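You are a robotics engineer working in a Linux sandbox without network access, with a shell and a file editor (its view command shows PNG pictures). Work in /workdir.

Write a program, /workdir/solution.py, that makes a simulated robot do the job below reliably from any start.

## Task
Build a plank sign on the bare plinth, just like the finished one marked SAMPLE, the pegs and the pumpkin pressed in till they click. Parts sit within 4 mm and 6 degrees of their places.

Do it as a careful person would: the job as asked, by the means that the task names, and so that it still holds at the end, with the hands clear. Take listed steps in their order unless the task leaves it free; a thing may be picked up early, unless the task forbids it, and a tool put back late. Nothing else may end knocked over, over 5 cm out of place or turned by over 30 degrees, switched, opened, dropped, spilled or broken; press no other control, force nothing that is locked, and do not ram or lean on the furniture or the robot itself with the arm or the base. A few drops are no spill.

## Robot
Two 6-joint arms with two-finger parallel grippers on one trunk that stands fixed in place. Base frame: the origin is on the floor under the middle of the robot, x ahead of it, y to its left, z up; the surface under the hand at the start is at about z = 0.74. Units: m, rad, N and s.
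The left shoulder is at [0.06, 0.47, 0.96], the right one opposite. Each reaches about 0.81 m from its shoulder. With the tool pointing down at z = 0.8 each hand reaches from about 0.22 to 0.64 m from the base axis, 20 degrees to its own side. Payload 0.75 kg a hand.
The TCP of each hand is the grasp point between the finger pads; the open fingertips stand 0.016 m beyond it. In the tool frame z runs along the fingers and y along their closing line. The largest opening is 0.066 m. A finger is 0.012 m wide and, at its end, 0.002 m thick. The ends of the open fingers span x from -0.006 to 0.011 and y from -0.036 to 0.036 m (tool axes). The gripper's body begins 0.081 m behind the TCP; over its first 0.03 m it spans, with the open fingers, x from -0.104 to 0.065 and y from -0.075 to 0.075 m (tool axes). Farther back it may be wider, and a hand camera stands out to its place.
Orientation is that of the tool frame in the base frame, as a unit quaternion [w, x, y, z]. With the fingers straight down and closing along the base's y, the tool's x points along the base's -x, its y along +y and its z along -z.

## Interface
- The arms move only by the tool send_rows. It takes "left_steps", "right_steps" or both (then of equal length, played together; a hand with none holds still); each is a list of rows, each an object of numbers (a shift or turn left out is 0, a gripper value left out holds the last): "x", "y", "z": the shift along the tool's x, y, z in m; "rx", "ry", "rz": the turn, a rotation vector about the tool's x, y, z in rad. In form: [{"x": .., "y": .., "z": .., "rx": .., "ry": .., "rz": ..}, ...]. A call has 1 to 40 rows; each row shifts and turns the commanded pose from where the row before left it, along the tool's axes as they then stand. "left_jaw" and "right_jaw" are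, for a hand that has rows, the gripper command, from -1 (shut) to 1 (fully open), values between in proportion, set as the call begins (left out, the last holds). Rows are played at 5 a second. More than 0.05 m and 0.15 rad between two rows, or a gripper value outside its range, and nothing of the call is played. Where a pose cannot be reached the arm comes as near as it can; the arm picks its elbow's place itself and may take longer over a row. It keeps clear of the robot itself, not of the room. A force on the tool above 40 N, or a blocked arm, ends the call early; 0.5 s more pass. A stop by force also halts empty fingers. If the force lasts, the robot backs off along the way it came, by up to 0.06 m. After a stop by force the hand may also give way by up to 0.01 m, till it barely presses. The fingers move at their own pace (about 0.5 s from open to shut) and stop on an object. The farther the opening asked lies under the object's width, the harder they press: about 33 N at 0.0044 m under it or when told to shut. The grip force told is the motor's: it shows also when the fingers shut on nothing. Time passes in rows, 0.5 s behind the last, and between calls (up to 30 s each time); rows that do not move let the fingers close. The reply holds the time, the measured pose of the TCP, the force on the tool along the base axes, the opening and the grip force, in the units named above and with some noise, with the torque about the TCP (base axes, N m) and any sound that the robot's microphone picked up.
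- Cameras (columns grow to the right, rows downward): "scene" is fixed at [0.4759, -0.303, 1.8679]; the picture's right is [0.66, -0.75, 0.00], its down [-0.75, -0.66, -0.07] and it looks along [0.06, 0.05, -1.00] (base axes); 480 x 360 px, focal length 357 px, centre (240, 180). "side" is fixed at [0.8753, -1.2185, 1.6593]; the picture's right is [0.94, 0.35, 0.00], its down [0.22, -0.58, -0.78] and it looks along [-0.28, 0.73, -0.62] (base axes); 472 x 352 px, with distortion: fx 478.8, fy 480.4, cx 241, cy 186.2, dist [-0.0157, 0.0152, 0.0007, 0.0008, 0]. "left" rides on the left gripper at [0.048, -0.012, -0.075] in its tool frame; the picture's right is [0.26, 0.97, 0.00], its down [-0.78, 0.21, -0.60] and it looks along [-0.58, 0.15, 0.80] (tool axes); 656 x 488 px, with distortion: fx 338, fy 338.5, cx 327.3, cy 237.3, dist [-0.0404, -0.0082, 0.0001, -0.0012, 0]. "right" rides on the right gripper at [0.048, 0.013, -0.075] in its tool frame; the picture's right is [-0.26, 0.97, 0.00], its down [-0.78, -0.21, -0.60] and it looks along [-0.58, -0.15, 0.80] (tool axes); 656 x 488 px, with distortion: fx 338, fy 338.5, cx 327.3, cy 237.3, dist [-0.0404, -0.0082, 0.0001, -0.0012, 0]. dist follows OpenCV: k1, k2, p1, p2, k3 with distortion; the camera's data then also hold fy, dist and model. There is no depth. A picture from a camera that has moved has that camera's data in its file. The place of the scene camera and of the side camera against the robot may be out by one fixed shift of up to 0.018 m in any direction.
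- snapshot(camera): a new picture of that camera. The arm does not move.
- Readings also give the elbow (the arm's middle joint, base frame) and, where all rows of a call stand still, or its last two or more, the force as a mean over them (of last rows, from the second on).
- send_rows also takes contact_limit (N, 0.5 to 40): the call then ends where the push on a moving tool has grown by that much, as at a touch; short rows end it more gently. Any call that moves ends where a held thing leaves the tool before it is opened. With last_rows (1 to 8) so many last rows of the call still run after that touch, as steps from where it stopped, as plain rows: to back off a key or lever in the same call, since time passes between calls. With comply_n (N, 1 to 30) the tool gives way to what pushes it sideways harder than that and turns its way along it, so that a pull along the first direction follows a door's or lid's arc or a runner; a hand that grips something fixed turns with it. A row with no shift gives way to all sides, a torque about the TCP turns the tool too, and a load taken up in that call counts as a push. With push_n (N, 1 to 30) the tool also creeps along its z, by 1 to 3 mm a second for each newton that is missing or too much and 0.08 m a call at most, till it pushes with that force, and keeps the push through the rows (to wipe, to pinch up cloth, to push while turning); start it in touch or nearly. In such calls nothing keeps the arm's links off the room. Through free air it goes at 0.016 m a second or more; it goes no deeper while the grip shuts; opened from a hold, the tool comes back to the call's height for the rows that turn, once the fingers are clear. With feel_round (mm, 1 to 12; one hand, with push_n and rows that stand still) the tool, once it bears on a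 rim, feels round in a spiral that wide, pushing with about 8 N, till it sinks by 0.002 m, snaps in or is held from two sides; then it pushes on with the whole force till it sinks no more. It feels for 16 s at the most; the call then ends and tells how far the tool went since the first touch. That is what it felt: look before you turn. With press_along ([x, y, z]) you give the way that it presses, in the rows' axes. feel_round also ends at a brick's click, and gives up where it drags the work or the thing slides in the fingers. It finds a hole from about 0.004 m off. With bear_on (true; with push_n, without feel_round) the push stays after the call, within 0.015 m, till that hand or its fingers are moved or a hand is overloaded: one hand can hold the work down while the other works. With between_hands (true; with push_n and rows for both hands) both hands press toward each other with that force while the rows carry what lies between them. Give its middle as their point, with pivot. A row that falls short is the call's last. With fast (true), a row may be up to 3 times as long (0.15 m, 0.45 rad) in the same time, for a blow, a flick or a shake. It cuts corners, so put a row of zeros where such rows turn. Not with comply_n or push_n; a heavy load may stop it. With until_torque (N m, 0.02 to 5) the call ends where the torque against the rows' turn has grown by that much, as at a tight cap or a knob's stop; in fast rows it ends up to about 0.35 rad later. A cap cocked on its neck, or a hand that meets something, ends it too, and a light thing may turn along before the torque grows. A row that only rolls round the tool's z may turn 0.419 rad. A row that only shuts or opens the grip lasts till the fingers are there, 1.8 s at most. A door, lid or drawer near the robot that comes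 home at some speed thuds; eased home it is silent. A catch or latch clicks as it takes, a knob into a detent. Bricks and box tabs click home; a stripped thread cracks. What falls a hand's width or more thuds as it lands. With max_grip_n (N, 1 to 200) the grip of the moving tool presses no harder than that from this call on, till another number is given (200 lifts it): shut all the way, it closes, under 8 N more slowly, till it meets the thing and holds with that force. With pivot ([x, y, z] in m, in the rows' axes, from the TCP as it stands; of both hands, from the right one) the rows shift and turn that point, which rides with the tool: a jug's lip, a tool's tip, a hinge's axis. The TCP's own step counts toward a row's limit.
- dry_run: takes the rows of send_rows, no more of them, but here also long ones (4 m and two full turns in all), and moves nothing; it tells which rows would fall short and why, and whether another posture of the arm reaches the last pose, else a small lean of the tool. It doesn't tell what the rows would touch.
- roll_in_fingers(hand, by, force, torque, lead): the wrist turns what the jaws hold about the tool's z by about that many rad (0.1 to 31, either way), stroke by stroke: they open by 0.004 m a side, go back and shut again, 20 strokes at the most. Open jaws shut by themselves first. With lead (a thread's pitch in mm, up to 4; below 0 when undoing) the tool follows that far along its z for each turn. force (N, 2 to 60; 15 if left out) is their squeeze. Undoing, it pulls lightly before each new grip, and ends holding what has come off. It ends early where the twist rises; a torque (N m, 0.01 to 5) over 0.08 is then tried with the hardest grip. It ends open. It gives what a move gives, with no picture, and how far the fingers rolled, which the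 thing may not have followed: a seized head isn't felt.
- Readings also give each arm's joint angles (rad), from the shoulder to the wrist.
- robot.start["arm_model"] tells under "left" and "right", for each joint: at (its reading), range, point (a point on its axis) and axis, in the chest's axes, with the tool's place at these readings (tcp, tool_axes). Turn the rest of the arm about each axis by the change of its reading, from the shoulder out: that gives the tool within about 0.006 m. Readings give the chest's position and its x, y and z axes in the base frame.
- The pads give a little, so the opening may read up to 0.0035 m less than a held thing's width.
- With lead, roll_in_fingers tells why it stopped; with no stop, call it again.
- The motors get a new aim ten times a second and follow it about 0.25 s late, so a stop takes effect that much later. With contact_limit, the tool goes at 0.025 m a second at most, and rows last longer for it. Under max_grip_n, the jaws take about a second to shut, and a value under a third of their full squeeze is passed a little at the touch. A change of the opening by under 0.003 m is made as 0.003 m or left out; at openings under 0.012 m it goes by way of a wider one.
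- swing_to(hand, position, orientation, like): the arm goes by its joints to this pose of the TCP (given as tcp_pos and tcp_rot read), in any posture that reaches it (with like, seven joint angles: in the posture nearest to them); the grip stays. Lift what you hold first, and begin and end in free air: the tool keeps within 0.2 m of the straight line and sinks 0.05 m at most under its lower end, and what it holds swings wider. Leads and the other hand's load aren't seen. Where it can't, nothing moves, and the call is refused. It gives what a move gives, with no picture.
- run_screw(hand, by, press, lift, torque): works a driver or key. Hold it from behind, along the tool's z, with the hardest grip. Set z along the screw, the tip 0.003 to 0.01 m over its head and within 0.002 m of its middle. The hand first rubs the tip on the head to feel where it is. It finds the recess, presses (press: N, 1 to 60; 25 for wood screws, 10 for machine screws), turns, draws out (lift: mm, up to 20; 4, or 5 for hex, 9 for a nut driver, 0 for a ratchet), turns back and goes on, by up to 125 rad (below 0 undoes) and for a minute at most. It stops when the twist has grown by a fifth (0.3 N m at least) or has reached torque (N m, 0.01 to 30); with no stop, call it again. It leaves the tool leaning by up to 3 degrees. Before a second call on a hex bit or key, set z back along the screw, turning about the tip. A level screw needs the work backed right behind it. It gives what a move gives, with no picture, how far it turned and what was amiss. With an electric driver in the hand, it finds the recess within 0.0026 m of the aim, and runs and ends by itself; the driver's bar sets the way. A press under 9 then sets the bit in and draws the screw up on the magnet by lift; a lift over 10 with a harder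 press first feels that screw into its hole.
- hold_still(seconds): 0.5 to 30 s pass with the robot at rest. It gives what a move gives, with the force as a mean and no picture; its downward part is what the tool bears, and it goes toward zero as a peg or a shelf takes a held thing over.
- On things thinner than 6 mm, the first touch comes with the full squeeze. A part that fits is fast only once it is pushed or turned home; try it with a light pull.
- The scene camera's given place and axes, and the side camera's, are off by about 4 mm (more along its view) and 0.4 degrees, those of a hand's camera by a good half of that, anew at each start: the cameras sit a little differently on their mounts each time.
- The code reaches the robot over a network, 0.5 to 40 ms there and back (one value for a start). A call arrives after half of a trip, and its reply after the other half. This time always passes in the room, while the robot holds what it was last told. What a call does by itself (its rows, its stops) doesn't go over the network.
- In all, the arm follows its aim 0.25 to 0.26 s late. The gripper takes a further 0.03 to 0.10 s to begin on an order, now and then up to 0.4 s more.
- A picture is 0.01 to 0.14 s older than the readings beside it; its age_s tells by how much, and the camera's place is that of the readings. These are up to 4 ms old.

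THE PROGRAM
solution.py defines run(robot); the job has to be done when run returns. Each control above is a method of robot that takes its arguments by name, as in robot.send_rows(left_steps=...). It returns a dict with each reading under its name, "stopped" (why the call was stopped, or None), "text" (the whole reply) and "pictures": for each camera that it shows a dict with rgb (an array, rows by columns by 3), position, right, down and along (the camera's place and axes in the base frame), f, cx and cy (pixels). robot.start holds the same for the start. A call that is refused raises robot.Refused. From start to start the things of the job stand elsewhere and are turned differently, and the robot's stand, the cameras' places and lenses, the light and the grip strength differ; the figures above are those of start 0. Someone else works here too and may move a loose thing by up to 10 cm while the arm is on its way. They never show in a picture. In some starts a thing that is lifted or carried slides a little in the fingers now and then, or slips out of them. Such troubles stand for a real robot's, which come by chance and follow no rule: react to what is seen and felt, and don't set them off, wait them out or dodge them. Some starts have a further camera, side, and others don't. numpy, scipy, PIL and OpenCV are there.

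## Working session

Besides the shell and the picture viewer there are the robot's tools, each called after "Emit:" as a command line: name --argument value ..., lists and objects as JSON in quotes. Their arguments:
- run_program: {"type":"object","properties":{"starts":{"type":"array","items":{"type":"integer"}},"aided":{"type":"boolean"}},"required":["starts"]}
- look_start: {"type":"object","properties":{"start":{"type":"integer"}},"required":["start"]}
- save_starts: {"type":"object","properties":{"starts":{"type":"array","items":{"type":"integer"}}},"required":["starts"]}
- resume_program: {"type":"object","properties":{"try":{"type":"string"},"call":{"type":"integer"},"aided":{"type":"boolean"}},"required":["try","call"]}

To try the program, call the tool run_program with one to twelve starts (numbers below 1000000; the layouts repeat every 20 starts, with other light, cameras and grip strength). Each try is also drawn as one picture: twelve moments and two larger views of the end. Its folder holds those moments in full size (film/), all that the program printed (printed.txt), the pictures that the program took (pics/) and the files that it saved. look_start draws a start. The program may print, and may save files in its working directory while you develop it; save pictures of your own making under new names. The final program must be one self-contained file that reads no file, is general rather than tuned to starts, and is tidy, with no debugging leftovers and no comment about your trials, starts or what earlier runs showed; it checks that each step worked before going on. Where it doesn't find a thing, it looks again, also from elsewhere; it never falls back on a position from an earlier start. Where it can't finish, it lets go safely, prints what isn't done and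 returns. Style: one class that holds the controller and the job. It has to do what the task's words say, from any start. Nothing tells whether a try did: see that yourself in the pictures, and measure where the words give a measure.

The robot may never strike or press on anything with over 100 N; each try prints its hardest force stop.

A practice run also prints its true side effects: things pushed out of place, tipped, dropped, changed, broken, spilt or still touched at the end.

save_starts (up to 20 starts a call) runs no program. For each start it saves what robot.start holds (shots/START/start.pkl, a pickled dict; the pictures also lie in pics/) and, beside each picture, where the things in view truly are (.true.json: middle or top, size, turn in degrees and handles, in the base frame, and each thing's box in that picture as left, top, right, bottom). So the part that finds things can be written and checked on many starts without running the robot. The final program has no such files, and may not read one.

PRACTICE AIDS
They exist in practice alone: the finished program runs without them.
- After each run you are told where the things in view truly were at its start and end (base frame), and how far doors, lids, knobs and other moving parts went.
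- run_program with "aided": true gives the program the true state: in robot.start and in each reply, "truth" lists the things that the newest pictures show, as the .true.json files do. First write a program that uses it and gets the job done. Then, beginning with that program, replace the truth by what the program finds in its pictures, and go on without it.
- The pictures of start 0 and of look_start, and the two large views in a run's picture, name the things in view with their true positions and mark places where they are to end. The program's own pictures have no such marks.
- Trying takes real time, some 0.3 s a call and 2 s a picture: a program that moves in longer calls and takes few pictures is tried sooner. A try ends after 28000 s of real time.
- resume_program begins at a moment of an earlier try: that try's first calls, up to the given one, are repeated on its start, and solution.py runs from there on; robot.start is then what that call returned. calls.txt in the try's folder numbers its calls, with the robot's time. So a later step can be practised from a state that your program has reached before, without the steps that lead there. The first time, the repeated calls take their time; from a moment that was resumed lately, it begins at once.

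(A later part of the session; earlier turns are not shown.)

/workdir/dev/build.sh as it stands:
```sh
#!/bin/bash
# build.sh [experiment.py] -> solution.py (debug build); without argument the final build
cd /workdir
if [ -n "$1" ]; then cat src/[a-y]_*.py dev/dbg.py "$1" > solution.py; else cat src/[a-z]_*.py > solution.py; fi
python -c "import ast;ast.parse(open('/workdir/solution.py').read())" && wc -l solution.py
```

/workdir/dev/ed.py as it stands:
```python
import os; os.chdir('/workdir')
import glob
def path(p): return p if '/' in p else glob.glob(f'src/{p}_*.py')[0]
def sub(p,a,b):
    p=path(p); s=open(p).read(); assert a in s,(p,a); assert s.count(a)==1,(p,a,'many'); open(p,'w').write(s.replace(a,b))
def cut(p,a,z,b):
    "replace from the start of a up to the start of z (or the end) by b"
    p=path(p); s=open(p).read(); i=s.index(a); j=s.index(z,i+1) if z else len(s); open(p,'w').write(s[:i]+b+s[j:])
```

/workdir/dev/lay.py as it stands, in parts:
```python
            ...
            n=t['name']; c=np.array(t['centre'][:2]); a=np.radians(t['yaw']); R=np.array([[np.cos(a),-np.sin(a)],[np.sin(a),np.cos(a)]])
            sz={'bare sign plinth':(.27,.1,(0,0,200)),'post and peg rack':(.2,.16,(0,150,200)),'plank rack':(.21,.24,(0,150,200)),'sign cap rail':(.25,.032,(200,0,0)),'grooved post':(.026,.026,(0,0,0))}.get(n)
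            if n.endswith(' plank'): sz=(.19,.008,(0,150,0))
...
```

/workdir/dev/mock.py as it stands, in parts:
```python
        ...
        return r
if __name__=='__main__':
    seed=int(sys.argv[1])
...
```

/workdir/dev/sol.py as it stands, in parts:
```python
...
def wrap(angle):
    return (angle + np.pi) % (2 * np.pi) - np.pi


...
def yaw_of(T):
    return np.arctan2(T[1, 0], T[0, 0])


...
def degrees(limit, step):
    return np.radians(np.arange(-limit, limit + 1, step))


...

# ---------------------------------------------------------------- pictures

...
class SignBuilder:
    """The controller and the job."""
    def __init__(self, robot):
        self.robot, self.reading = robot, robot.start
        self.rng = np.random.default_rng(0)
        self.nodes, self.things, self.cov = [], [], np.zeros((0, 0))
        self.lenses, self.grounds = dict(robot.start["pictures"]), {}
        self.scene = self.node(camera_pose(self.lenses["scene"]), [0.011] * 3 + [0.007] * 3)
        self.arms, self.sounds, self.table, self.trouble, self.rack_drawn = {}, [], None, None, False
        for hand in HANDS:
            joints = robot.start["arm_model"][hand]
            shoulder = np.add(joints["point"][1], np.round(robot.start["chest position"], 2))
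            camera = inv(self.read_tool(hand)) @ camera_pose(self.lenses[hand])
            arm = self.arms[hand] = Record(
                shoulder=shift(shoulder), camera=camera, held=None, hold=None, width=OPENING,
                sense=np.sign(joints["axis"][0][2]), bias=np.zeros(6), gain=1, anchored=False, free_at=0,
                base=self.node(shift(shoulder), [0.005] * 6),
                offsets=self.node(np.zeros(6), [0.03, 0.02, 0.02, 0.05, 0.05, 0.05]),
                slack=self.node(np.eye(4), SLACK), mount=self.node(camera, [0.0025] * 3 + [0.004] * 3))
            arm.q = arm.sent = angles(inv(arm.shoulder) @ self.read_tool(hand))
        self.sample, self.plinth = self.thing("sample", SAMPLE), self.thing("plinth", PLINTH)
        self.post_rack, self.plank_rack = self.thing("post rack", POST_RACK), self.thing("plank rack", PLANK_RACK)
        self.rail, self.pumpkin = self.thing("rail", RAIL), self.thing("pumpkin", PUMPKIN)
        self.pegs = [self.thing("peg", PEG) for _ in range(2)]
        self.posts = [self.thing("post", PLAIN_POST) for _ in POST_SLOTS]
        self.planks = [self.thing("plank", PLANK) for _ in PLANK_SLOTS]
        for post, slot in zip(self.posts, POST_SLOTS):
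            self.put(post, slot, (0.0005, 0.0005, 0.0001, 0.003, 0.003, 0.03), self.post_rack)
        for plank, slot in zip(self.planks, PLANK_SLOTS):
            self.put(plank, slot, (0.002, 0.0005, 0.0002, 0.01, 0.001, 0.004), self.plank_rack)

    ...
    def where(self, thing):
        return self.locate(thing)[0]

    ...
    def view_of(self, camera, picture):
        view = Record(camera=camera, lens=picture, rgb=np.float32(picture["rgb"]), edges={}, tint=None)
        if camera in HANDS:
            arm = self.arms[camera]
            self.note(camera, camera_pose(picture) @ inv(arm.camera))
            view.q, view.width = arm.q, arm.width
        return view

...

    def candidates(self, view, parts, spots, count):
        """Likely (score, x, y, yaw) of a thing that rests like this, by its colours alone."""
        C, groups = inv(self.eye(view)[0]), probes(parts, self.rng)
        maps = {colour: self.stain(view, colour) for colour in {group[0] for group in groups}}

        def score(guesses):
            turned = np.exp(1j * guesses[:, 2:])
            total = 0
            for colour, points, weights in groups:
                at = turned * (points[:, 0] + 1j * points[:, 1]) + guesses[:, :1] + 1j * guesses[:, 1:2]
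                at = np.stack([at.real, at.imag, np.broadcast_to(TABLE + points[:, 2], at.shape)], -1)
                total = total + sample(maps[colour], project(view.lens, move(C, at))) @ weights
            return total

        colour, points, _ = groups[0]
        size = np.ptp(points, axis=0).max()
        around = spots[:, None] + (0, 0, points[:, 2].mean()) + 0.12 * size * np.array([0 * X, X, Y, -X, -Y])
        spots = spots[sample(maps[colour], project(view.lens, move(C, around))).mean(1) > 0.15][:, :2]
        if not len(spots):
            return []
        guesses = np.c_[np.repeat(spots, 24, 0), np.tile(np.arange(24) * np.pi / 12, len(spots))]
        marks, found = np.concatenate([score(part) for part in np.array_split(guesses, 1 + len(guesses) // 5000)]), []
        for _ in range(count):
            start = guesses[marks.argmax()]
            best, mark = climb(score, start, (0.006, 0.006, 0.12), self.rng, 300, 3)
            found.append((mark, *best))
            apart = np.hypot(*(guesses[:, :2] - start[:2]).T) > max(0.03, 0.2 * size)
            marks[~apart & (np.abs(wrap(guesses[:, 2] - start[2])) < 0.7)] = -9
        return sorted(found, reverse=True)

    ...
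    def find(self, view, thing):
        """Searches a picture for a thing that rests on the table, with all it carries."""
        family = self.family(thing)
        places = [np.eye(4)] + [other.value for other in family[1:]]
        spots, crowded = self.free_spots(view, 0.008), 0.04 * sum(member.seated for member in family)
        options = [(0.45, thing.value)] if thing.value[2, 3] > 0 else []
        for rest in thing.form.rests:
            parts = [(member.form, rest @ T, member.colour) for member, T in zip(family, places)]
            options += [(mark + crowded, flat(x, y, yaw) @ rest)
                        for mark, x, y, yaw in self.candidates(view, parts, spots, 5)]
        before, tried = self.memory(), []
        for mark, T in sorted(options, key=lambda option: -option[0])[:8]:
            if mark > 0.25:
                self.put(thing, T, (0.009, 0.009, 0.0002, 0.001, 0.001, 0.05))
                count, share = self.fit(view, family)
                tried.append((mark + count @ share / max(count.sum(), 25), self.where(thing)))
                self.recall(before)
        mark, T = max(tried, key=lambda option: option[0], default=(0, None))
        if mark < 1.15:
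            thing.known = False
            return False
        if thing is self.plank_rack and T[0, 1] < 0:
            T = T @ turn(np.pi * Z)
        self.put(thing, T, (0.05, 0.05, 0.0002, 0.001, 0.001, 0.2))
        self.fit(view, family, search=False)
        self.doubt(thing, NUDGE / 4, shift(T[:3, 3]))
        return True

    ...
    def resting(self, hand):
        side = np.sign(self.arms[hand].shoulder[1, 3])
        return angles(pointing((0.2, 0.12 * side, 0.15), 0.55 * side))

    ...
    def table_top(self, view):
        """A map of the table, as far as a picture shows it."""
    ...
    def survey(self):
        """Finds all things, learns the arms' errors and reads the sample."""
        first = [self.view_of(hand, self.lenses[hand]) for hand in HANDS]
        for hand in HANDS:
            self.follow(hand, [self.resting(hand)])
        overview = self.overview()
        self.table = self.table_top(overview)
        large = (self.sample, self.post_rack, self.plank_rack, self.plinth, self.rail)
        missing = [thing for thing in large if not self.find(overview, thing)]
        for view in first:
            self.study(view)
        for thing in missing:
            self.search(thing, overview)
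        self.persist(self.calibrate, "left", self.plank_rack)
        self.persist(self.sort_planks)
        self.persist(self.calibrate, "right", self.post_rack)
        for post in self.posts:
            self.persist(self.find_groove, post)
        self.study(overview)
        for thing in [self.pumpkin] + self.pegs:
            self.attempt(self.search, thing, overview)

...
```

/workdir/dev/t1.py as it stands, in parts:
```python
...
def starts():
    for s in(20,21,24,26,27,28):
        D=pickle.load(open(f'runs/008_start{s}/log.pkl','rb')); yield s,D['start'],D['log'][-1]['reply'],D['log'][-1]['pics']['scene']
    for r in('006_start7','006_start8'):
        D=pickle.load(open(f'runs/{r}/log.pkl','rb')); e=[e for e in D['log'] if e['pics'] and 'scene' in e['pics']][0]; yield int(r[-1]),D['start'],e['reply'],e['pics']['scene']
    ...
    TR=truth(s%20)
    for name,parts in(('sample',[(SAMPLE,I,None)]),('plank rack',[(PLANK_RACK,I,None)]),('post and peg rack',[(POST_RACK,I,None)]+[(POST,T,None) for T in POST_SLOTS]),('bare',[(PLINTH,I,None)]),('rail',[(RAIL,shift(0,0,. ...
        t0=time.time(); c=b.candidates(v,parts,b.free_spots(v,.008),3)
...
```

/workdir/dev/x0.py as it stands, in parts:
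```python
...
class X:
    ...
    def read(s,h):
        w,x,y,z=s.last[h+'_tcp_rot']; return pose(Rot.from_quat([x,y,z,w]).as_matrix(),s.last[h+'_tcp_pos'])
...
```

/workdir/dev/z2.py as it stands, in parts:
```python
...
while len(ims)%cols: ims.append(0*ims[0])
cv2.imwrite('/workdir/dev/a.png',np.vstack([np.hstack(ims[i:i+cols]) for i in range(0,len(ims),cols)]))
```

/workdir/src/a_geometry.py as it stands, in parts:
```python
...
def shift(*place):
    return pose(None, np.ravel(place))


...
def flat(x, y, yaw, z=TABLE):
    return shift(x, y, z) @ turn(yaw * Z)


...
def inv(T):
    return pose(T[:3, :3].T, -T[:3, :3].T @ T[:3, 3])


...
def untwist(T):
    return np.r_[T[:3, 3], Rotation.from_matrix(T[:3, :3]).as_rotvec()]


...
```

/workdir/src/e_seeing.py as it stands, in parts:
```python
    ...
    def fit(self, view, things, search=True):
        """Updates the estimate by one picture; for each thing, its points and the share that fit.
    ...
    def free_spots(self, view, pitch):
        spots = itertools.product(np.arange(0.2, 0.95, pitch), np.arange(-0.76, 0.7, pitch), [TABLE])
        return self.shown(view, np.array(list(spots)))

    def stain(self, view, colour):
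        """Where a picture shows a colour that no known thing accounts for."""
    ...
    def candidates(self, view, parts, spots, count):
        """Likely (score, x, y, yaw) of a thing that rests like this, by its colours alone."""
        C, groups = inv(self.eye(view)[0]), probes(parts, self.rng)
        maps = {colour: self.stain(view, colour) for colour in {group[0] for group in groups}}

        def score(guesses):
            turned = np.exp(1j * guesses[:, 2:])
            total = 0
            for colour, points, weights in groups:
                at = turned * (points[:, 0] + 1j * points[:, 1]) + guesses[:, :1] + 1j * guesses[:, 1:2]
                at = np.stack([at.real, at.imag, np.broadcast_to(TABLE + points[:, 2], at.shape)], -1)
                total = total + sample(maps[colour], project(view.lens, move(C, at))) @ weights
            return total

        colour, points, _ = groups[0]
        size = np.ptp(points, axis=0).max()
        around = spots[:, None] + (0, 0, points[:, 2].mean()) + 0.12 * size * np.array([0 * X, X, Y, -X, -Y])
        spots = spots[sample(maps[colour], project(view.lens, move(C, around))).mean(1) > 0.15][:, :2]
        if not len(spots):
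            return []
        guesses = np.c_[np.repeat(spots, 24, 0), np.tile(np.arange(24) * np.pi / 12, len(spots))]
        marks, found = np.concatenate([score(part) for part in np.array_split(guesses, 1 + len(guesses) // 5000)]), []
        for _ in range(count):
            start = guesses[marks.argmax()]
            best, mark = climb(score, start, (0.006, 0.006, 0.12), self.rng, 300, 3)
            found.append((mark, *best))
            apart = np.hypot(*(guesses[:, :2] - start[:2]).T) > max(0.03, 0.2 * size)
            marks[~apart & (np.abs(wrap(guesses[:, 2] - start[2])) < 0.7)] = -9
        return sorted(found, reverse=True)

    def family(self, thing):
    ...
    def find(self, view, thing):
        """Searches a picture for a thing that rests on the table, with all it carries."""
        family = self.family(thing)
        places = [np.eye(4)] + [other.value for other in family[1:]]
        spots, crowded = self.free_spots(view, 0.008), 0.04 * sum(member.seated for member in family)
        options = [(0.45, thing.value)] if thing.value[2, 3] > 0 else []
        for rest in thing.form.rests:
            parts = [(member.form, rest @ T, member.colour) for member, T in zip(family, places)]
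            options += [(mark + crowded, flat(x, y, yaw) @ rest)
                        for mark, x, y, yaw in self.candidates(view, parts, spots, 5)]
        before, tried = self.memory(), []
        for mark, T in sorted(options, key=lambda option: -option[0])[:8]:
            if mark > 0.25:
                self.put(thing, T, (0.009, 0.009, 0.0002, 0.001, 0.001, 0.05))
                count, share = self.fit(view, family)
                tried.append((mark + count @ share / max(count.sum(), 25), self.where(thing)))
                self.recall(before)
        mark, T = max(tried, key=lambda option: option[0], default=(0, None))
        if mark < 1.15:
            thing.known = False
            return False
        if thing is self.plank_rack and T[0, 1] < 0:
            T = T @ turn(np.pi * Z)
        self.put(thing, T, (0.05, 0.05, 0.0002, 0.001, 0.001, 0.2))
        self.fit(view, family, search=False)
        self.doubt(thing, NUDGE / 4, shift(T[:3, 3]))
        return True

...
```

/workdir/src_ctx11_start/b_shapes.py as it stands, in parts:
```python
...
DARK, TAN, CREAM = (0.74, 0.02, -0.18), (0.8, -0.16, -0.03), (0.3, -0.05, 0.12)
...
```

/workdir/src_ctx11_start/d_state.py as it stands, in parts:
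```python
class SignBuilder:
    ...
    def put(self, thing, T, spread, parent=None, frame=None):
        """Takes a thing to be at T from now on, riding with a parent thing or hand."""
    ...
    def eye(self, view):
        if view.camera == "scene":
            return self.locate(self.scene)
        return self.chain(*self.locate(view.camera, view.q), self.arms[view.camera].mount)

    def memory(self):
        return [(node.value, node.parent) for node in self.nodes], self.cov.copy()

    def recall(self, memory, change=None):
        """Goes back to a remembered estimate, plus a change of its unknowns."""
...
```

```bash
cd /workdir && dev/build.sh >/dev/null && cp solution.py /tmp/sol.py && cat > dev/rf.py <<'EOF'
# regression of find() on the overview pictures of earlier runs:  rf.py [starts...]
import sys,glob,json,pickle,re
sys.path.insert(0,'/tmp')
import sol
from sol import *
np.set_printoptions(precision=3,suppress=True,linewidth=200)
class R: Refused=Exception
def cases():
    seen={}
    for d in sorted(glob.glob('/workdir/runs/*_start*')):
        s=int(d.split('start')[1]); fs=sorted(glob.glob(d+'/pics/*scene.png'))
        if len(fs)>1 and 3<int(fs[1].split('/')[-1][:3])<10 and int(d.split('/')[-1][:3])>=20: seen[s]=fs[1]
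    return seen
def load(s,f):
    r=R(); r.start=pickle.load(open(f'/workdir/shots/{s%20}/start.pkl','rb'))
    lens=json.load(open(f[:-4]+'.json')); lens['rgb']=cv2.imread(f)[...,::-1].copy(); r.start['pictures']['scene']=lens
    b=SignBuilder(r)
    for h,a in b.arms.items(): a.q=b.resting(h)
    truth={}
    for g in glob.glob(f'/workdir/shots/{s%20}/pics/*.true.json'):
        for t in json.load(open(g))['things']: truth[t['name']]=t
    return b,b.view_of('scene',lens),truth
NAMES={'sample':'finished sample sign','post rack':'post and peg rack','plank rack':'plank rack','plinth':'bare sign plinth','rail':'sign cap rail'}
if __name__=='__main__':
    only=[int(a) for a in sys.argv[1:]]
    for s,f in cases().items():
        if only and s not in only: continue
        b,v,truth=load(s,f); b.table=b.table_top(v); out=[]
        sol.MARKS=[]
        missing=b.find_large(v) if hasattr(b,'find_large') else [t for t in (b.sample,b.post_rack,b.plank_rack,b.plinth,b.rail) if not b.find(v,t)]
        for t in (b.sample,b.post_rack,b.plank_rack,b.plinth,b.rail):
            T=truth.get(NAMES[t.name])
            if not t.known: out.append(t.name+' MISSING'); continue
            if T is None: continue
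            d=np.linalg.norm(b.where(t)[:2,3]-T['centre'][:2]); a=np.degrees(wrap(yaw_of(b.where(t))-np.radians(T['yaw'])))
            if t is b.rail: a=(a+90)%180-90
            if d>0.04 or abs(a)>8: out.append('%s off %.0fmm %.0fdeg'%(t.name,d*1e3,a))
        print(s,out,' | '.join(sol.MARKS),flush=True)
EOF
python - <<'EOF'
s=open('/tmp/sol.py').read()
s=s.replace("""        mark, T = max(tried, key=lambda option: option[0], default=(0, None))
""","""        mark, T = max(tried, key=lambda option: option[0], default=(0, None))
        MARKS.append('%.2f/%.2f' % (mark, max([m for m, U in tried if np.linalg.norm(U[:3, 3] - T[:3, 3]) > .1], default=0)))
""")
open('/tmp/sol.py','w').write(s)
EOF
time python dev/rf.py 2>&1 | tail -90
```

```text
24 [] 1.48/0.97 | 1.36/0.83 | 1.45/0.00 | 1.55/0.00 | 1.77/0.00
26 [] 1.53/0.94 | 1.35/0.81 | 1.44/0.00 | 1.58/0.00 | 1.78/0.00
41 [] 1.59/1.25 | 1.39/0.92 | 1.55/0.00 | 1.60/0.00 | 1.68/0.00
49 [] 1.52/1.23 | 1.36/1.09 | 1.51/0.00 | 1.56/0.00 | 1.69/0.00
32 [] 1.42/1.03 | 1.30/1.01 | 1.52/0.00 | 1.61/0.82 | 1.69/0.00
61 [] 1.53/1.10 | 1.33/0.99 | 1.52/0.00 | 1.57/0.00 | 1.66/1.12
45 [] 1.59/1.25 | 1.40/1.05 | 1.58/0.00 | 1.61/0.00 | 1.78/0.00
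58 [] 1.44/1.28 | 1.39/0.67 | 1.60/0.00 | 1.58/0.00 | 1.71/0.00
40 [] 1.54/0.85 | 1.43/0.96 | 1.58/0.00 | 1.59/0.85 | 1.69/0.00
42 [] 1.51/1.03 | 1.32/0.90 | 1.45/0.00 | 1.60/0.00 | 1.51/1.18
47 [] 1.56/1.06 | 1.43/0.94 | 1.54/0.00 | 1.66/0.00 | 1.75/0.00
78 [] 1.41/1.17 | 1.37/0.71 | 1.49/0.00 | 1.64/0.00 | 1.70/0.00
103 [] 1.45/0.89 | 1.36/0.97 | 1.48/0.00 | 1.49/0.00 | 1.66/0.00
109 [] 1.50/1.09 | 1.36/0.99 | 1.48/0.00 | 1.56/0.00 | 1.72/0.00
110 [] 1.39/1.22 | 1.39/1.13 | 1.57/0.00 | 1.58/0.00 | 1.69/0.00
111 ['plank rack off 51mm -0deg'] 1.44/1.11 | 1.37/0.83 | 1.23/0.00 | 1.56/0.00 | 1.82/0.00
112 [] 1.48/0.92 | 1.30/1.02 | 1.50/0.00 | 1.59/0.59 | 1.76/0.00
116 [] 1.50/0.97 | 1.38/0.92 | 1.54/0.00 | 1.67/0.00 | 1.70/0.00
117 [] 1.47/1.14 | 1.30/1.10 | 1.57/0.00 | 1.57/0.00 | 1.74/0.00
118 [] 1.41/1.02 | 1.35/0.86 | 1.44/0.00 | 1.54/0.91 | 1.65/0.00
121 [] 1.68/1.10 | 1.30/1.02 | 1.48/0.00 | 1.66/0.00 | 1.75/0.00
124 [] 1.48/1.14 | 1.36/0.91 | 1.45/0.00 | 1.59/0.00 | 1.71/0.00
125 [] 1.53/0.81 | 1.42/0.88 | 1.55/0.00 | 1.63/0.00 | 1.76/0.00
126 [] 1.48/1.04 | 1.43/0.99 | 1.64/0.00 | 1.58/0.00 | 1.74/0.00
128 [] 1.43/0.91 | 1.37/1.02 | 1.58/0.00 | 1.57/0.00 | 1.77/0.00
130 [] 1.55/0.75 | 1.40/0.99 | 1.52/0.00 | 1.58/0.00 | 1.70/0.00
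133 [] 1.45/1.23 | 1.38/1.10 | 1.52/0.00 | 1.59/0.00 | 1.68/0.00
134 [] 1.47/0.97 | 1.37/0.95 | 1.46/0.00 | 1.49/0.50 | 1.66/0.00
135 [] 1.37/0.82 | 1.37/1.16 | 1.54/0.00 | 1.55/0.59 | 1.69/0.00
136 [] 1.46/1.15 | 1.31/0.79 | 1.46/0.00 | 1.66/0.00 | 1.57/0.90
138 [] 1.48/0.93 | 1.39/0.62 | 1.48/0.00 | 1.61/0.00 | 1.70/0.00
139 [] 1.45/0.93 | 1.28/1.07 | 1.55/0.00 | 1.63/0.00 | 1.70/0.00
140 [] 1.52/1.19 | 1.25/0.97 | 1.56/0.00 | 1.54/0.00 | 1.73/0.00
142 [] 1.46/0.99 | 1.40/0.92 | 1.46/0.00 | 1.54/0.00 | 1.47/0.00
143 [] 1.52/1.06 | 1.41/0.78 | 1.59/0.00 | 1.57/0.00 | 1.70/0.00
144 [] 1.49/0.93 | 1.31/0.94 | 1.40/0.00 | 1.59/0.74 | 1.76/0.00
145 [] 1.47/1.09 | 1.32/0.97 | 1.50/0.00 | 1.58/0.00 | 1.63/0.00
147 [] 1.44/1.10 | 1.42/1.01 | 1.45/0.00 | 1.63/0.00 | 1.73/0.00
148 [] 1.49/1.09 | 1.40/1.06 | 1.49/0.00 | 1.58/0.00 | 1.70/0.00
149 [] 1.51/1.13 | 1.44/1.00 | 1.55/0.00 | 1.56/0.00 | 1.66/0.00
151 [] 1.46/1.24 | 1.30/1.18 | 1.56/0.00 | 1.59/0.00 | 1.85/0.00
152 [] 1.40/0.78 | 1.28/1.02 | 1.51/0.00 | 1.57/0.00 | 1.67/0.00
155 [] 1.47/1.05 | 1.34/1.02 | 1.52/0.00 | 1.57/0.57 | 1.68/0.00
156 [] 1.39/1.10 | 1.29/0.80 | 1.30/0.00 | 1.61/0.00 | 1.59/0.00
160 [] 1.56/0.99 | 1.36/0.66 | 1.42/0.00 | 1.63/0.86 | 1.77/0.00
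161 ['post rack MISSING'] 1.53/1.24 | 1.10/0.89 | 1.43/1.01 | 1.61/0.00 | 1.67/0.00
162 [] 1.52/1.11 | 1.34/0.92 | 1.46/0.00 | 1.61/0.55 | 1.52/0.95
163 ['post rack off 598mm -19deg', 'plank rack MISSING'] 1.54/0.99 | 1.21/0.82 | 0.91/0.00 | 1.61/0.00 | 1.73/0.00
164 [] 1.49/1.17 | 1.37/0.97 | 1.55/0.00 | 1.62/0.00 | 1.73/0.00
166 [] 1.49/1.11 | 1.33/1.11 | 1.59/0.00 | 1.56/0.00 | 1.69/0.00
169 [] 1.51/0.80 | 1.27/0.94 | 1.47/0.00 | 1.57/0.00 | 1.75/0.00
170 [] 1.47/1.00 | 1.47/0.97 | 1.55/0.00 | 1.63/0.00 | 1.70/0.00
173 [] 1.44/0.95 | 1.31/0.91 | 1.38/0.00 | 1.53/0.00 | 1.72/0.00
174 [] 1.40/0.96 | 1.31/1.06 | 1.46/0.00 | 1.58/0.00 | 1.68/0.00
177 [] 1.44/1.09 | 1.26/0.93 | 1.42/0.00 | 1.58/0.00 | 1.75/0.00
178 [] 1.45/1.25 | 1.41/0.88 | 1.49/0.00 | 1.60/0.00 | 1.73/0.00
real	3m34.169s
user	4m55.554s
sys	0m5.712s
```

```bash
cd /workdir && cat > /tmp/t2.py <<'EOF'
import sys; sys.path.insert(0,'/workdir/dev')
from rf import *
sol.MARKS=[]
ims=[]
for s,name in ((161,'post_rack'),(163,'post_rack'),(111,'plank_rack'),(143,'post_rack')):
    b,v,truth=load(s,cases()[s]); b.find(v,b.sample)
    if name=='plank_rack': b.find(v,b.post_rack)
    thing=getattr(b,name); T0=truth[NAMES[thing.name]]; print(s,name,T0['centre'],T0['yaw'], 'ground',b.grounds)
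    family=b.family(thing); places=[np.eye(4)]+[o.value for o in family[1:]]
    parts=[(m.form,T,m.colour) for m,T in zip(family,places)]
    c=b.candidates(v,parts,b.free_spots(v,.008),5); before=b.memory()
    for mark,x,y,yaw in c+[(0,*T0['centre'][:2],np.radians(T0['yaw']))]:
        b.put(thing,flat(x,y,yaw),(0.009,0.009,0.0002,0.001,0.001,0.05)); count,share=b.fit(v,family); W=b.where(thing)
        print('   %.2f at %.3f %.3f %4.0f -> %.3f %.3f %4.0f'%(mark,x,y,np.degrees(yaw),*W[:2,3],np.degrees(yaw_of(W))),count,share,'%.2f'%(mark+count@share/count.sum())); b.recall(before)
    thing.known=False
    ims.append(np.hstack([np.uint8(v.rgb)[...,::-1]]+[np.uint8(255*b.stain(v,c))[...,None].repeat(3,2) for c in (TAN,DARK)]))
cv2.imwrite('/workdir/dev/a.png',np.vstack(ims[:3]))
EOF
python /tmp/t2.py
```

```text
161 post_rack [0.378, -0.289, 0.758] -82.0 ground {'scene': array([-0.226,  0.   ,  1.763], dtype=float32)}
   0.44 at 0.423 0.261   91 -> 0.430 0.259   92 [39 14 16] [0.897 0.429 0.312] 1.10
   0.41 at 0.503 0.262  271 -> 0.499 0.261  -88 [43 12 10] [0.814 0.5   0.4  ] 1.10
   0.37 at 0.362 -0.268    3 -> 0.367 -0.265    4 [50 15 13] [0.52  0.533 0.538] 0.89
   0.36 at 0.427 0.260  272 -> 0.432 0.260  -90 [42 14 13] [0.81  0.357 0.538] 1.03
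   0.35 at 0.503 0.223  269 -> 0.499 0.237  -89 [43 11 10] [0.814 0.727 0.4  ] 1.09
   0.00 at 0.378 -0.289  -82 -> 0.373 -0.288  -82 [50 14 16] [0.98  0.857 0.875] 0.94
163 post_rack [0.406, -0.482, 0.758] -67.0 ground {'scene': array([-0.101,  0.012,  1.775], dtype=float32)}
   0.51 at 0.474 0.113   95 -> 0.483 0.113   95 [75 18 22] [0.733 0.722 0.545] 1.20
   0.50 at 0.479 0.114  275 -> 0.480 0.112  -85 [70 23 20] [0.829 0.522 0.5  ] 1.21
   0.40 at 0.414 -0.483  311 -> 0.412 -0.485  -55 [72 27 27] [0.361 0.407 0.593] 0.82
   0.36 at 0.519 0.113  238 -> 0.515 0.103 -124 [57 22 19] [0.333 0.5   0.474] 0.75
   0.35 at 0.407 -0.463  252 -> 0.420 -0.461 -106 [67 27 30] [0.343 0.37  0.467] 0.73
   0.00 at 0.406 -0.482  -67 -> 0.410 -0.485  -67 [60 26 24] [1. 1. 1.] 1.00
111 plank_rack [0.563, 0.179, 0.746] -98.0 ground {'scene': array([-0.112,  0.023,  1.731], dtype=float32)}
   0.52 at 0.567 0.183  347 -> 0.566 0.174   -7 [145  32  32  30  30  31] [0.372 0.719 0.219 0.2   0.2   0.258] 0.87
   0.52 at 0.498 0.186   84 -> 0.506 0.184   82 [174  30  30  31  30  30] [0.655 1.    0.9   1.    1.    0.   ] 1.23
   0.51 at 0.567 0.152  240 -> 0.573 0.161 -108 [180  31  30  29  30  30] [0.472 0.355 0.533 0.586 0.567 0.567] 1.00
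   0.50 at 0.567 0.173  184 -> 0.567 0.169  175 [145  31  31  31  32  31] [0.366 0.387 0.161 0.226 0.219 0.613] 0.84
   0.49 at 0.572 0.208   55 -> 0.582 0.202   62 [177  30  28  29  30  30] [0.333 0.267 0.429 0.517 0.3   0.4  ] 0.85
   0.00 at 0.563 0.179  -98 -> 0.566 0.176  -98 [181  29  31  29  31  30] [0.901 1.    1.    0.862 0.968 0.867] 0.92
143 post_rack [0.406, -0.482, 0.758] -67.0 ground {'scene': array([-0.09 , -0.028,  1.752], dtype=float32)}
   0.45 at 0.393 -0.480  294 -> 0.400 -0.477  -67 [69 28 32] [0.986 0.893 0.938] 1.41
   0.43 at 0.407 -0.450  292 -> 0.409 -0.459  -67 [70 28 32] [0.986 0.893 0.938] 1.39
   0.43 at 0.395 -0.482  114 -> 0.400 -0.478  112 [74 23 21] [0.865 0.304 0.286] 1.08
   0.40 at 0.394 -0.471  306 -> 0.402 -0.470  -67 [69 28 32] [0.986 0.893 0.938] 1.36
   0.35 at 0.543 0.105  131 -> 0.539 0.111  127 [73 33 35] [0.315 0.606 0.514] 0.78
   0.00 at 0.406 -0.482  -67 -> 0.408 -0.478  -67 [69 28 32] [0.986 0.893 0.938] 0.95
```

View /workdir/dev/a.png

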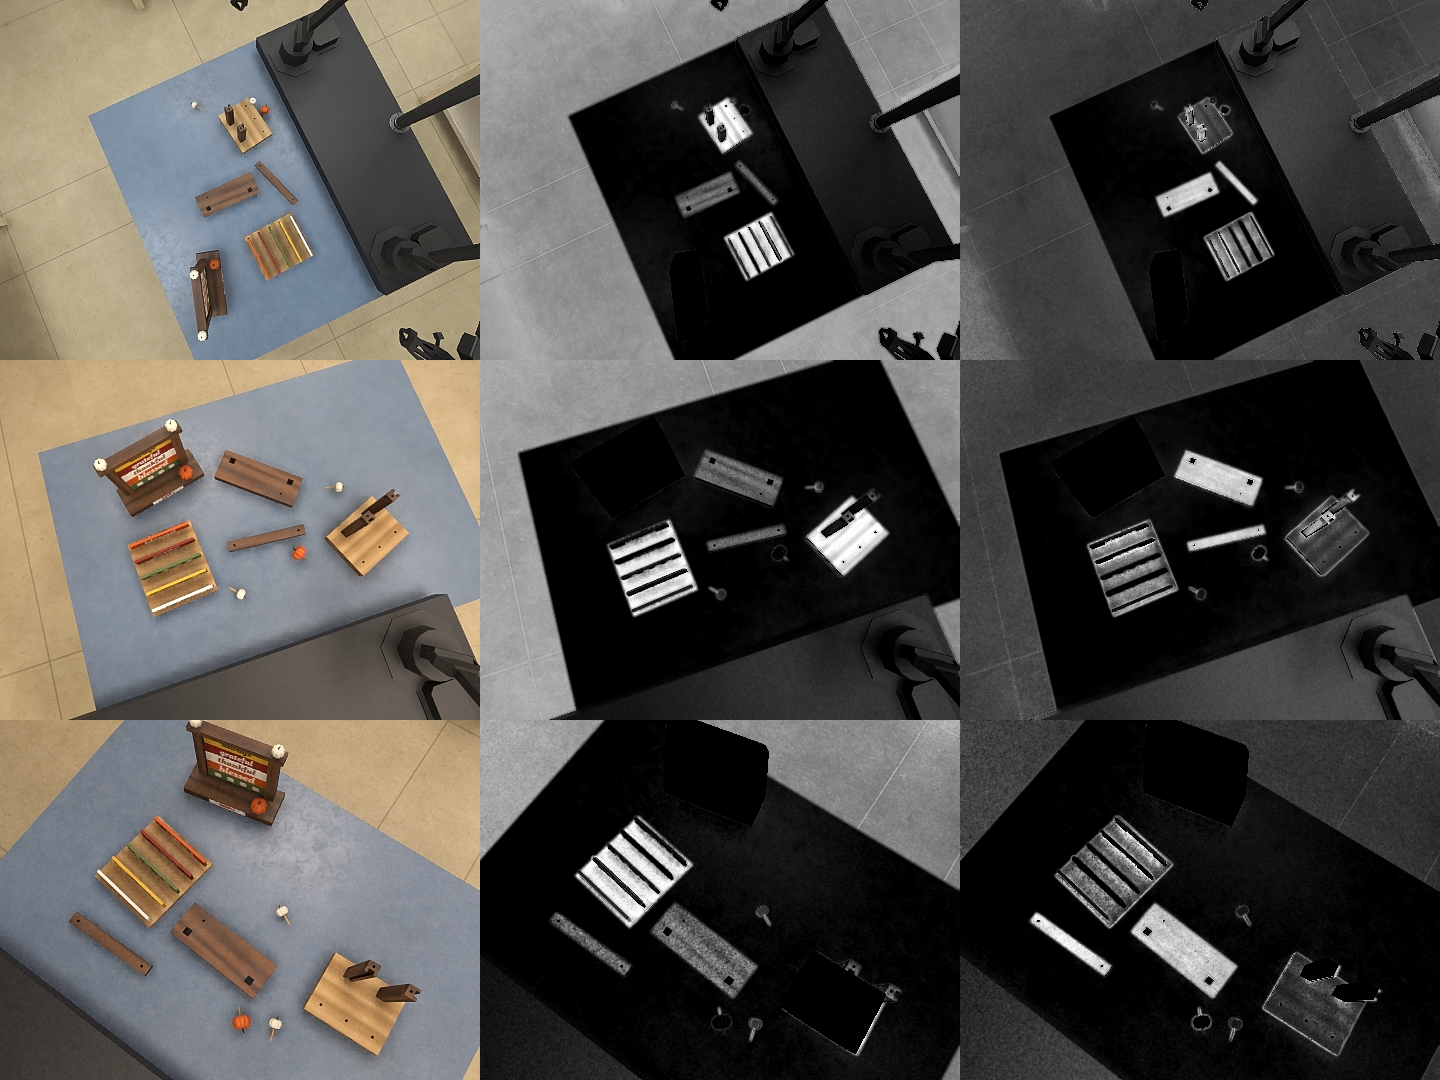

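```bash
cd /workdir && cat > dev/e_.py <<'EOF'
from ed import *
sub('e', "def candidates(self, view, parts, spots, count):", "def candidates(self, view, parts, spots, count, twist_apart=0.7):")
sub('e', "(np.abs(wrap(guesses[:, 2] - start[2])) < 0.7)] = -9", "(np.abs(wrap(guesses[:, 2] - start[2])) < twist_apart)] = -9")
sub('e', "self.candidates(view, parts, spots, 5)]", "self.candidates(view, parts, spots, 24, 0.4)]")
sub('e', """key=lambda option: -option[0])[:8]:
            if mark > 0.25:
                self.put(thing, T, (0.009, 0.009, 0.0002, 0.001, 0.001, 0.05))
                count, share = self.fit(view, family)
                tried.append((mark + count @ share / max(count.sum(), 25), self.where(thing)))
""", """key=lambda option: -option[0])[:24]:
            if mark > 0.25:
                for yaw in (0.12, 0.04):
                    self.put(thing, T, (0.009, 0.009, 0.0002, 0.001, 0.001, yaw))
                    count, share = self.fit(view, family)
                    T = self.where(thing)
                tried.append((mark + 2 * count @ share / max(count.sum(), 25), T))
""")
sub('e', "if mark < 1.15:", "if mark < 1.95:")
sub('g', "large = (self.sample, self.post_rack, self.plank_rack, self.plinth, self.rail)", "large = (self.plank_rack, self.sample, self.post_rack, self.plinth, self.rail)")
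EOF
cd dev; python e_.py; cd ..; cat > dev/mksol.sh <<'EOS'
cd /workdir; cat src/[a-z]_*.py > /tmp/sol.py
python - <<'EOF'
s=open('/tmp/sol.py').read()
s=s.replace("""        mark, T = max(tried, key=lambda option: option[0], default=(0, None))
""","""        mark, T = max(tried, key=lambda option: option[0], default=(0, None))
        MARKS.append('%.2f/%.2f' % (mark, max([m for m, U in tried if np.linalg.norm(U[:3, 3] - T[:3, 3]) > .025 or abs(np.sin(yaw_of(U) - yaw_of(T))) > .15 or thing.name not in ('rail', 'plank rack') and np.cos(yaw_of(U) - yaw_of(T)) < 0], default=0)))
""")
open('/tmp/sol.py','w').write(s+'\nMARKS=[]\n')
EOF
EOS
sh dev/mksol.sh; sed -i 's/\[t for t in (b.sample,b.post_rack,b.plank_rack,b.plinth,b.rail) if not/[t for t in (b.plank_rack,b.sample,b.post_rack,b.plinth,b.rail) if not/' dev/rf.py; export OMP_NUM_THREADS=1 OPENBLAS_NUM_THREADS=1; time (python dev/rf.py 161 163 111 156 151 135 140 > /tmp/o1 & python dev/rf.py 58 110 42 136 142 139 177 > /tmp/o2; wait); cat /tmp/o1 /tmp/o2
```

```text
111 [] 2.51/2.00 | 2.41/1.99 | 2.21/1.79 | 2.55/2.31 | 2.83/2.54
135 [] 2.56/1.97 | 2.33/2.15 | 2.38/1.69 | 2.54/2.35 | 2.68/2.44
140 [] 2.53/1.49 | 2.45/1.96 | 2.08/1.71 | 2.52/2.19 | 2.74/2.59
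151 [] 2.60/2.43 | 2.48/2.05 | 2.14/2.07 | 2.59/2.30 | 2.81/2.56
156 [] 2.26/1.54 | 2.36/2.18 | 2.18/1.51 | 2.62/2.34 | 2.60/2.40
161 [] 2.37/2.11 | 2.47/2.15 | 2.20/1.89 | 2.57/2.28 | 2.63/2.11
163 [] 2.52/1.94 | 2.55/2.05 | 2.36/2.32 | 2.63/2.23 | 2.71/2.57
58 [] 2.45/1.80 | 2.38/2.01 | 2.34/2.26 | 2.59/2.07 | 2.72/2.50
42 [] 2.42/1.39 | 2.48/1.95 | 2.29/1.64 | 2.61/2.19 | 2.56/2.20
110 [] 2.51/1.92 | 2.32/2.13 | 2.38/1.77 | 2.57/2.25 | 2.68/2.47
136 [] 2.31/1.68 | 2.44/2.06 | 2.19/2.12 | 2.65/2.25 | 2.58/2.42
139 [] 2.52/1.56 | 2.37/1.91 | 2.25/1.63 | 2.59/2.13 | 2.72/2.55
142 [] 2.36/1.46 | 2.35/2.05 | 2.31/1.70 | 2.54/2.16 | 2.36/2.19
177 [] 2.40/1.50 | 2.31/2.11 | 2.17/2.06 | 2.60/2.20 | 2.73/2.60
real	1m2.358s
user	1m59.766s
sys	0m0.861s
```

```bash
cd /workdir && cat > /tmp/t3.py <<'EOF'
import sys; sys.path.insert(0,'/workdir/dev')
from rf import *
for s in map(int,sys.argv[1:]):
    b,v,truth=load(s,cases()[s]); b.find(v,b.plank_rack); b.find(v,b.sample)
    thing=b.post_rack; T0=truth[NAMES[thing.name]]; print(s,T0['centre'],T0['yaw'])
    family=b.family(thing); places=[np.eye(4)]+[o.value for o in family[1:]]
    parts=[(m.form,T,m.colour) for m,T in zip(family,places)]
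    c=b.candidates(v,parts,b.free_spots(v,.008),24,.4); before=b.memory(); out=[]
    for mark,x,y,yaw in c:
        W=flat(x,y,yaw)
        for a in (.12,.04):
            b.put(thing,W,(0.009,0.009,0.0002,0.001,0.001,a)); count,share=b.fit(v,family); W=b.where(thing)
        out.append((mark+2*count@share/count.sum(),'   %.2f at %.3f %.3f %4.0f -> %.3f %.3f %4.0f'%(mark,x,y,np.degrees(yaw),*W[:2,3],np.degrees(yaw_of(W))),count,share,err if 0 else untwist(inv(before[0][0][0])@b.scene.value)[:3]*1e3)); b.recall(before)
    for o in sorted(out,key=lambda o:-o[0])[:6]: print('%.2f'%o[0],*o[1:])
EOF
OMP_NUM_THREADS=1 python /tmp/t3.py 163 151 58 136
```

```text
163 [0.406, -0.482, 0.758] -67.0
2.36    0.38 at 0.418 -0.475  307 -> 0.419 -0.481  -67 [60 20 19] [1.   0.95 1.  ] [-7.403  0.478 -1.167]
2.32    0.34 at 0.381 -0.505  284 -> 0.396 -0.499  -67 [60 20 19] [1.   0.95 1.  ] [15.212 13.533 -3.949]
1.42    0.34 at 0.419 -0.500  113 -> 0.417 -0.496  113 [55 31 29] [0.891 0.194 0.241] [ 4.61  -3.834  0.108]
1.30    0.35 at 0.404 -0.453   23 -> 0.409 -0.458   22 [65 28 19] [0.492 0.321 0.632] [-4.507  9.546 -1.771]
1.27    0.30 at 0.405 -0.522   27 -> 0.399 -0.504   22 [65 28 26] [0.523 0.429 0.462] [ 21.35  -12.89    0.719]
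1.21    0.32 at 0.394 -0.471   11 -> 0.393 -0.473   23 [65 28 26] [0.446 0.429 0.462] [-3.709  0.166 -1.323]Traceback (most recent call last):
  File "/tmp/t3.py", line 5, in <module>
    thing=b.post_rack; T0=truth[NAMES[thing.name]]; print(s,T0['centre'],T0['yaw'])
                          ~~~~~^^^^^^^^^^^^^^^^^^^
KeyError: 'post and peg rack'
```

```bash
cd /workdir && cat > dev/e_.py <<'EOF'
from ed import *
sub('e', """        before, tried = self.memory(), []
        for mark, T in sorted(options""", """        before, tried, C = self.memory(), [], self.eye(view)[0]
        for mark, T in sorted(options""")
sub('e', """                tried.append((mark + 2 * count @ share / max(count.sum(), 25), T))
""", """                aside = (C @ inv(self.eye(view)[0]) @ T - T)[:3, 3] * (1, 1, 0)
                tried.append((mark + 2 * count @ share / max(count.sum(), 25), shift(aside) @ T))
""")
EOF
cd dev; python e_.py; cd ..; sh dev/mksol.sh; export OMP_NUM_THREADS=1 OPENBLAS_NUM_THREADS=1; A=$(python -c "
import sys; sys.path.insert(0,'dev')
from rf import *
c=list(cases()); print(*c[::2], ':', *c[1::2])"); time (python dev/rf.py ${A%:*} > /tmp/o1 & python dev/rf.py ${A#*:} > /tmp/o2; wait); cat /tmp/o1 /tmp/o2 | python -c "
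import sys,re,numpy as np
r=[]
for l in sys.stdin:
    if '[]' not in l: print(l.strip())
    r.append([float(x) for x in re.findall(r'\d\.\d\d',l)][-10:])
r=np.array(r); print(len(r),'min best',r[:,::2].min(0),'max alt',r[:,1::2].max(0),'min margin',(r[:,::2]-r[:,1::2]).min(0))"
```

```text
160 ['plank rack MISSING'] 1.53/1.47 | 2.42/1.99 | 2.31/1.63 | 2.64/2.24 | 2.79/2.37
56 min best [1.53 2.22 2.06 2.33 2.35] max alt [2.03 2.2  1.97 2.31 2.45] min margin [0.06 0.29 0.3  0.25 0.25]
real	4m13.072s
user	8m12.377s
sys	0m2.943s
```

```bash
cd /workdir && cat > /tmp/t3.py <<'EOF'
import sys; sys.path.insert(0,'/workdir/dev')
from rf import *
for s in map(int,sys.argv[1:]):
    b,v,truth=load(s,cases()[s])
    thing=b.plank_rack; T0=truth[NAMES[thing.name]]; print(s,T0['centre'],T0['yaw'])
    family=b.family(thing); places=[np.eye(4)]+[o.value for o in family[1:]]
    parts=[(m.form,T,m.colour) for m,T in zip(family,places)]
    c=b.candidates(v,parts,b.free_spots(v,.008),24,.4); before=b.memory(); out=[]
    for mark,x,y,yaw in c:
        W=flat(x,y,yaw)
        for a in (.12,.04):
            b.put(thing,W,(0.009,0.009,0.0002,0.001,0.001,a)); count,share=b.fit(v,family); W=b.where(thing)
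        out.append((mark+2*count@share/count.sum(),'   %.2f at %.3f %.3f %4.0f -> %.3f %.3f %4.0f'%(mark,x,y,np.degrees(yaw),*W[:2,3],np.degrees(yaw_of(W))))); b.recall(before)
    for o in out: print('%.2f'%o[0],*o[1:])
    cv2.imwrite('/workdir/dev/a.png',cv2.resize(np.hstack([np.uint8(v.rgb)[...,::-1]]+[np.uint8(255*b.stain(v,c))[...,None].repeat(3,2) for c in (TAN,)]),None,fx=1.4,fy=1.4))
EOF
OMP_NUM_THREADS=1 python /tmp/t3.py 160
```

```text
160 [0.445, 0.119, 0.746] -116.0
1.31    0.72 at 0.489 -0.445  177 -> 0.481 -0.451  178
1.53    0.65 at 0.447 -0.459  270 -> 0.447 -0.457  -92
1.34    0.65 at 0.521 -0.463   87 -> 0.520 -0.466   87
1.25    0.64 at 0.492 -0.456  190 -> 0.483 -0.460  178
1.27    0.63 at 0.477 -0.477   -1 -> 0.472 -0.472   -2
1.23    0.63 at 0.478 -0.478   -1 -> 0.474 -0.474   -2
1.23    0.62 at 0.485 -0.447  171 -> 0.476 -0.452  178
1.18    0.61 at 0.493 -0.467  171 -> 0.484 -0.464  178
1.15    0.58 at 0.471 -0.489  235 -> 0.466 -0.478 -144
1.17    0.57 at 0.474 -0.465   11 -> 0.469 -0.464   -2
1.32    0.57 at 0.498 -0.492   72 -> 0.507 -0.487   87
1.21    0.54 at 0.489 -0.461   87 -> 0.480 -0.462   91
1.14    0.53 at 0.471 -0.498  353 -> 0.469 -0.486   -2
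1.47    0.52 at 0.420 0.139  330 -> 0.427 0.133  -17
1.34    0.52 at 0.472 -0.419  246 -> 0.461 -0.434  -94
1.32    0.51 at 0.520 -0.514   89 -> 0.520 -0.500   87
1.08    0.51 at 0.498 -0.437   61 -> 0.504 -0.449   87
1.06    0.51 at 0.431 -0.483  296 -> 0.448 -0.487  -63
1.00    0.48 at 0.498 -0.476  129 -> 0.508 -0.480  118
1.03    0.48 at 0.467 -0.387  214 -> 0.451 -0.390 -141
1.42    0.48 at 0.490 0.117  156 -> 0.476 0.120  154
0.98    0.46 at 0.488 -0.404  182 -> 0.480 -0.404  178
1.17    0.45 at 0.401 -0.457  270 -> 0.418 -0.456  -92
1.12    0.44 at 0.518 -0.462  270 -> 0.520 -0.464  -91
```

View /workdir/dev/a.png

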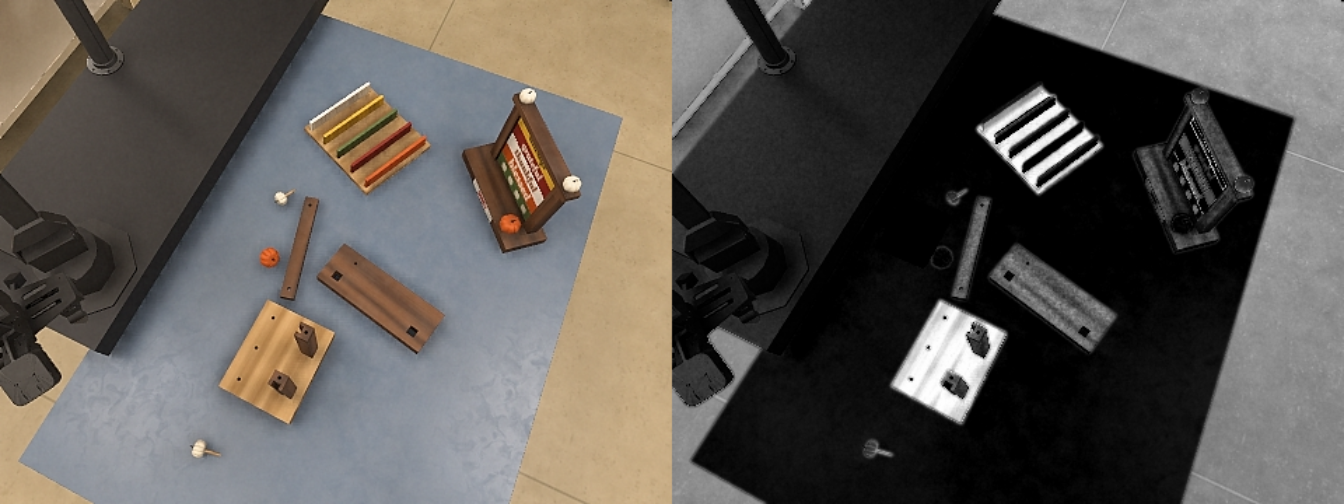

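```bash
cd /workdir && cat > dev/e_.py <<'EOF'
from ed import *
cut('e', "            apart = np.hypot(*(guesses[:, :2] - start[:2]).T)", "        return sorted(found", """            apart = np.hypot(*(guesses[:, :2] - start[:2]).T)
            marks[(apart < max(0.03, 0.2 * size)) & (np.abs(wrap(guesses[:, 2] - start[2])) < twist_apart)] = -9
            marks[apart < 0.6 * size] -= 0.025
""")
EOF
cd dev; python e_.py; cd ..; sh dev/mksol.sh; cat > dev/rfall.sh <<'EOS'
cd /workdir; export OMP_NUM_THREADS=1 OPENBLAS_NUM_THREADS=1; A=$(python -c "
import sys; sys.path.insert(0,'dev')
from rf import *
c=list(cases()); print(*c[::2], ':', *c[1::2])"); python dev/rf.py ${A%:*} > /tmp/o1 & python dev/rf.py ${A#*:} > /tmp/o2; wait; cat /tmp/o1 /tmp/o2 | python -c "
import sys,re,numpy as np
r=[]
for l in sys.stdin:
    if '[]' not in l: print(l.strip())
    r.append([float(x) for x in re.findall(r'\d\.\d\d',l)][-10:])
r=np.array(r); print(len(r),'min best',r[:,::2].min(0),'max alt',r[:,1::2].max(0),'min margin',(r[:,::2]-r[:,1::2]).min(0))"
EOS
bash dev/rfall.sh
```

```text
56 min best [2.23 2.23 2.11 2.47 2.38] max alt [2.04 2.2  2.07 2.3  2.35] min margin [0.42 0.3  0.25 0.27 0.39]
```

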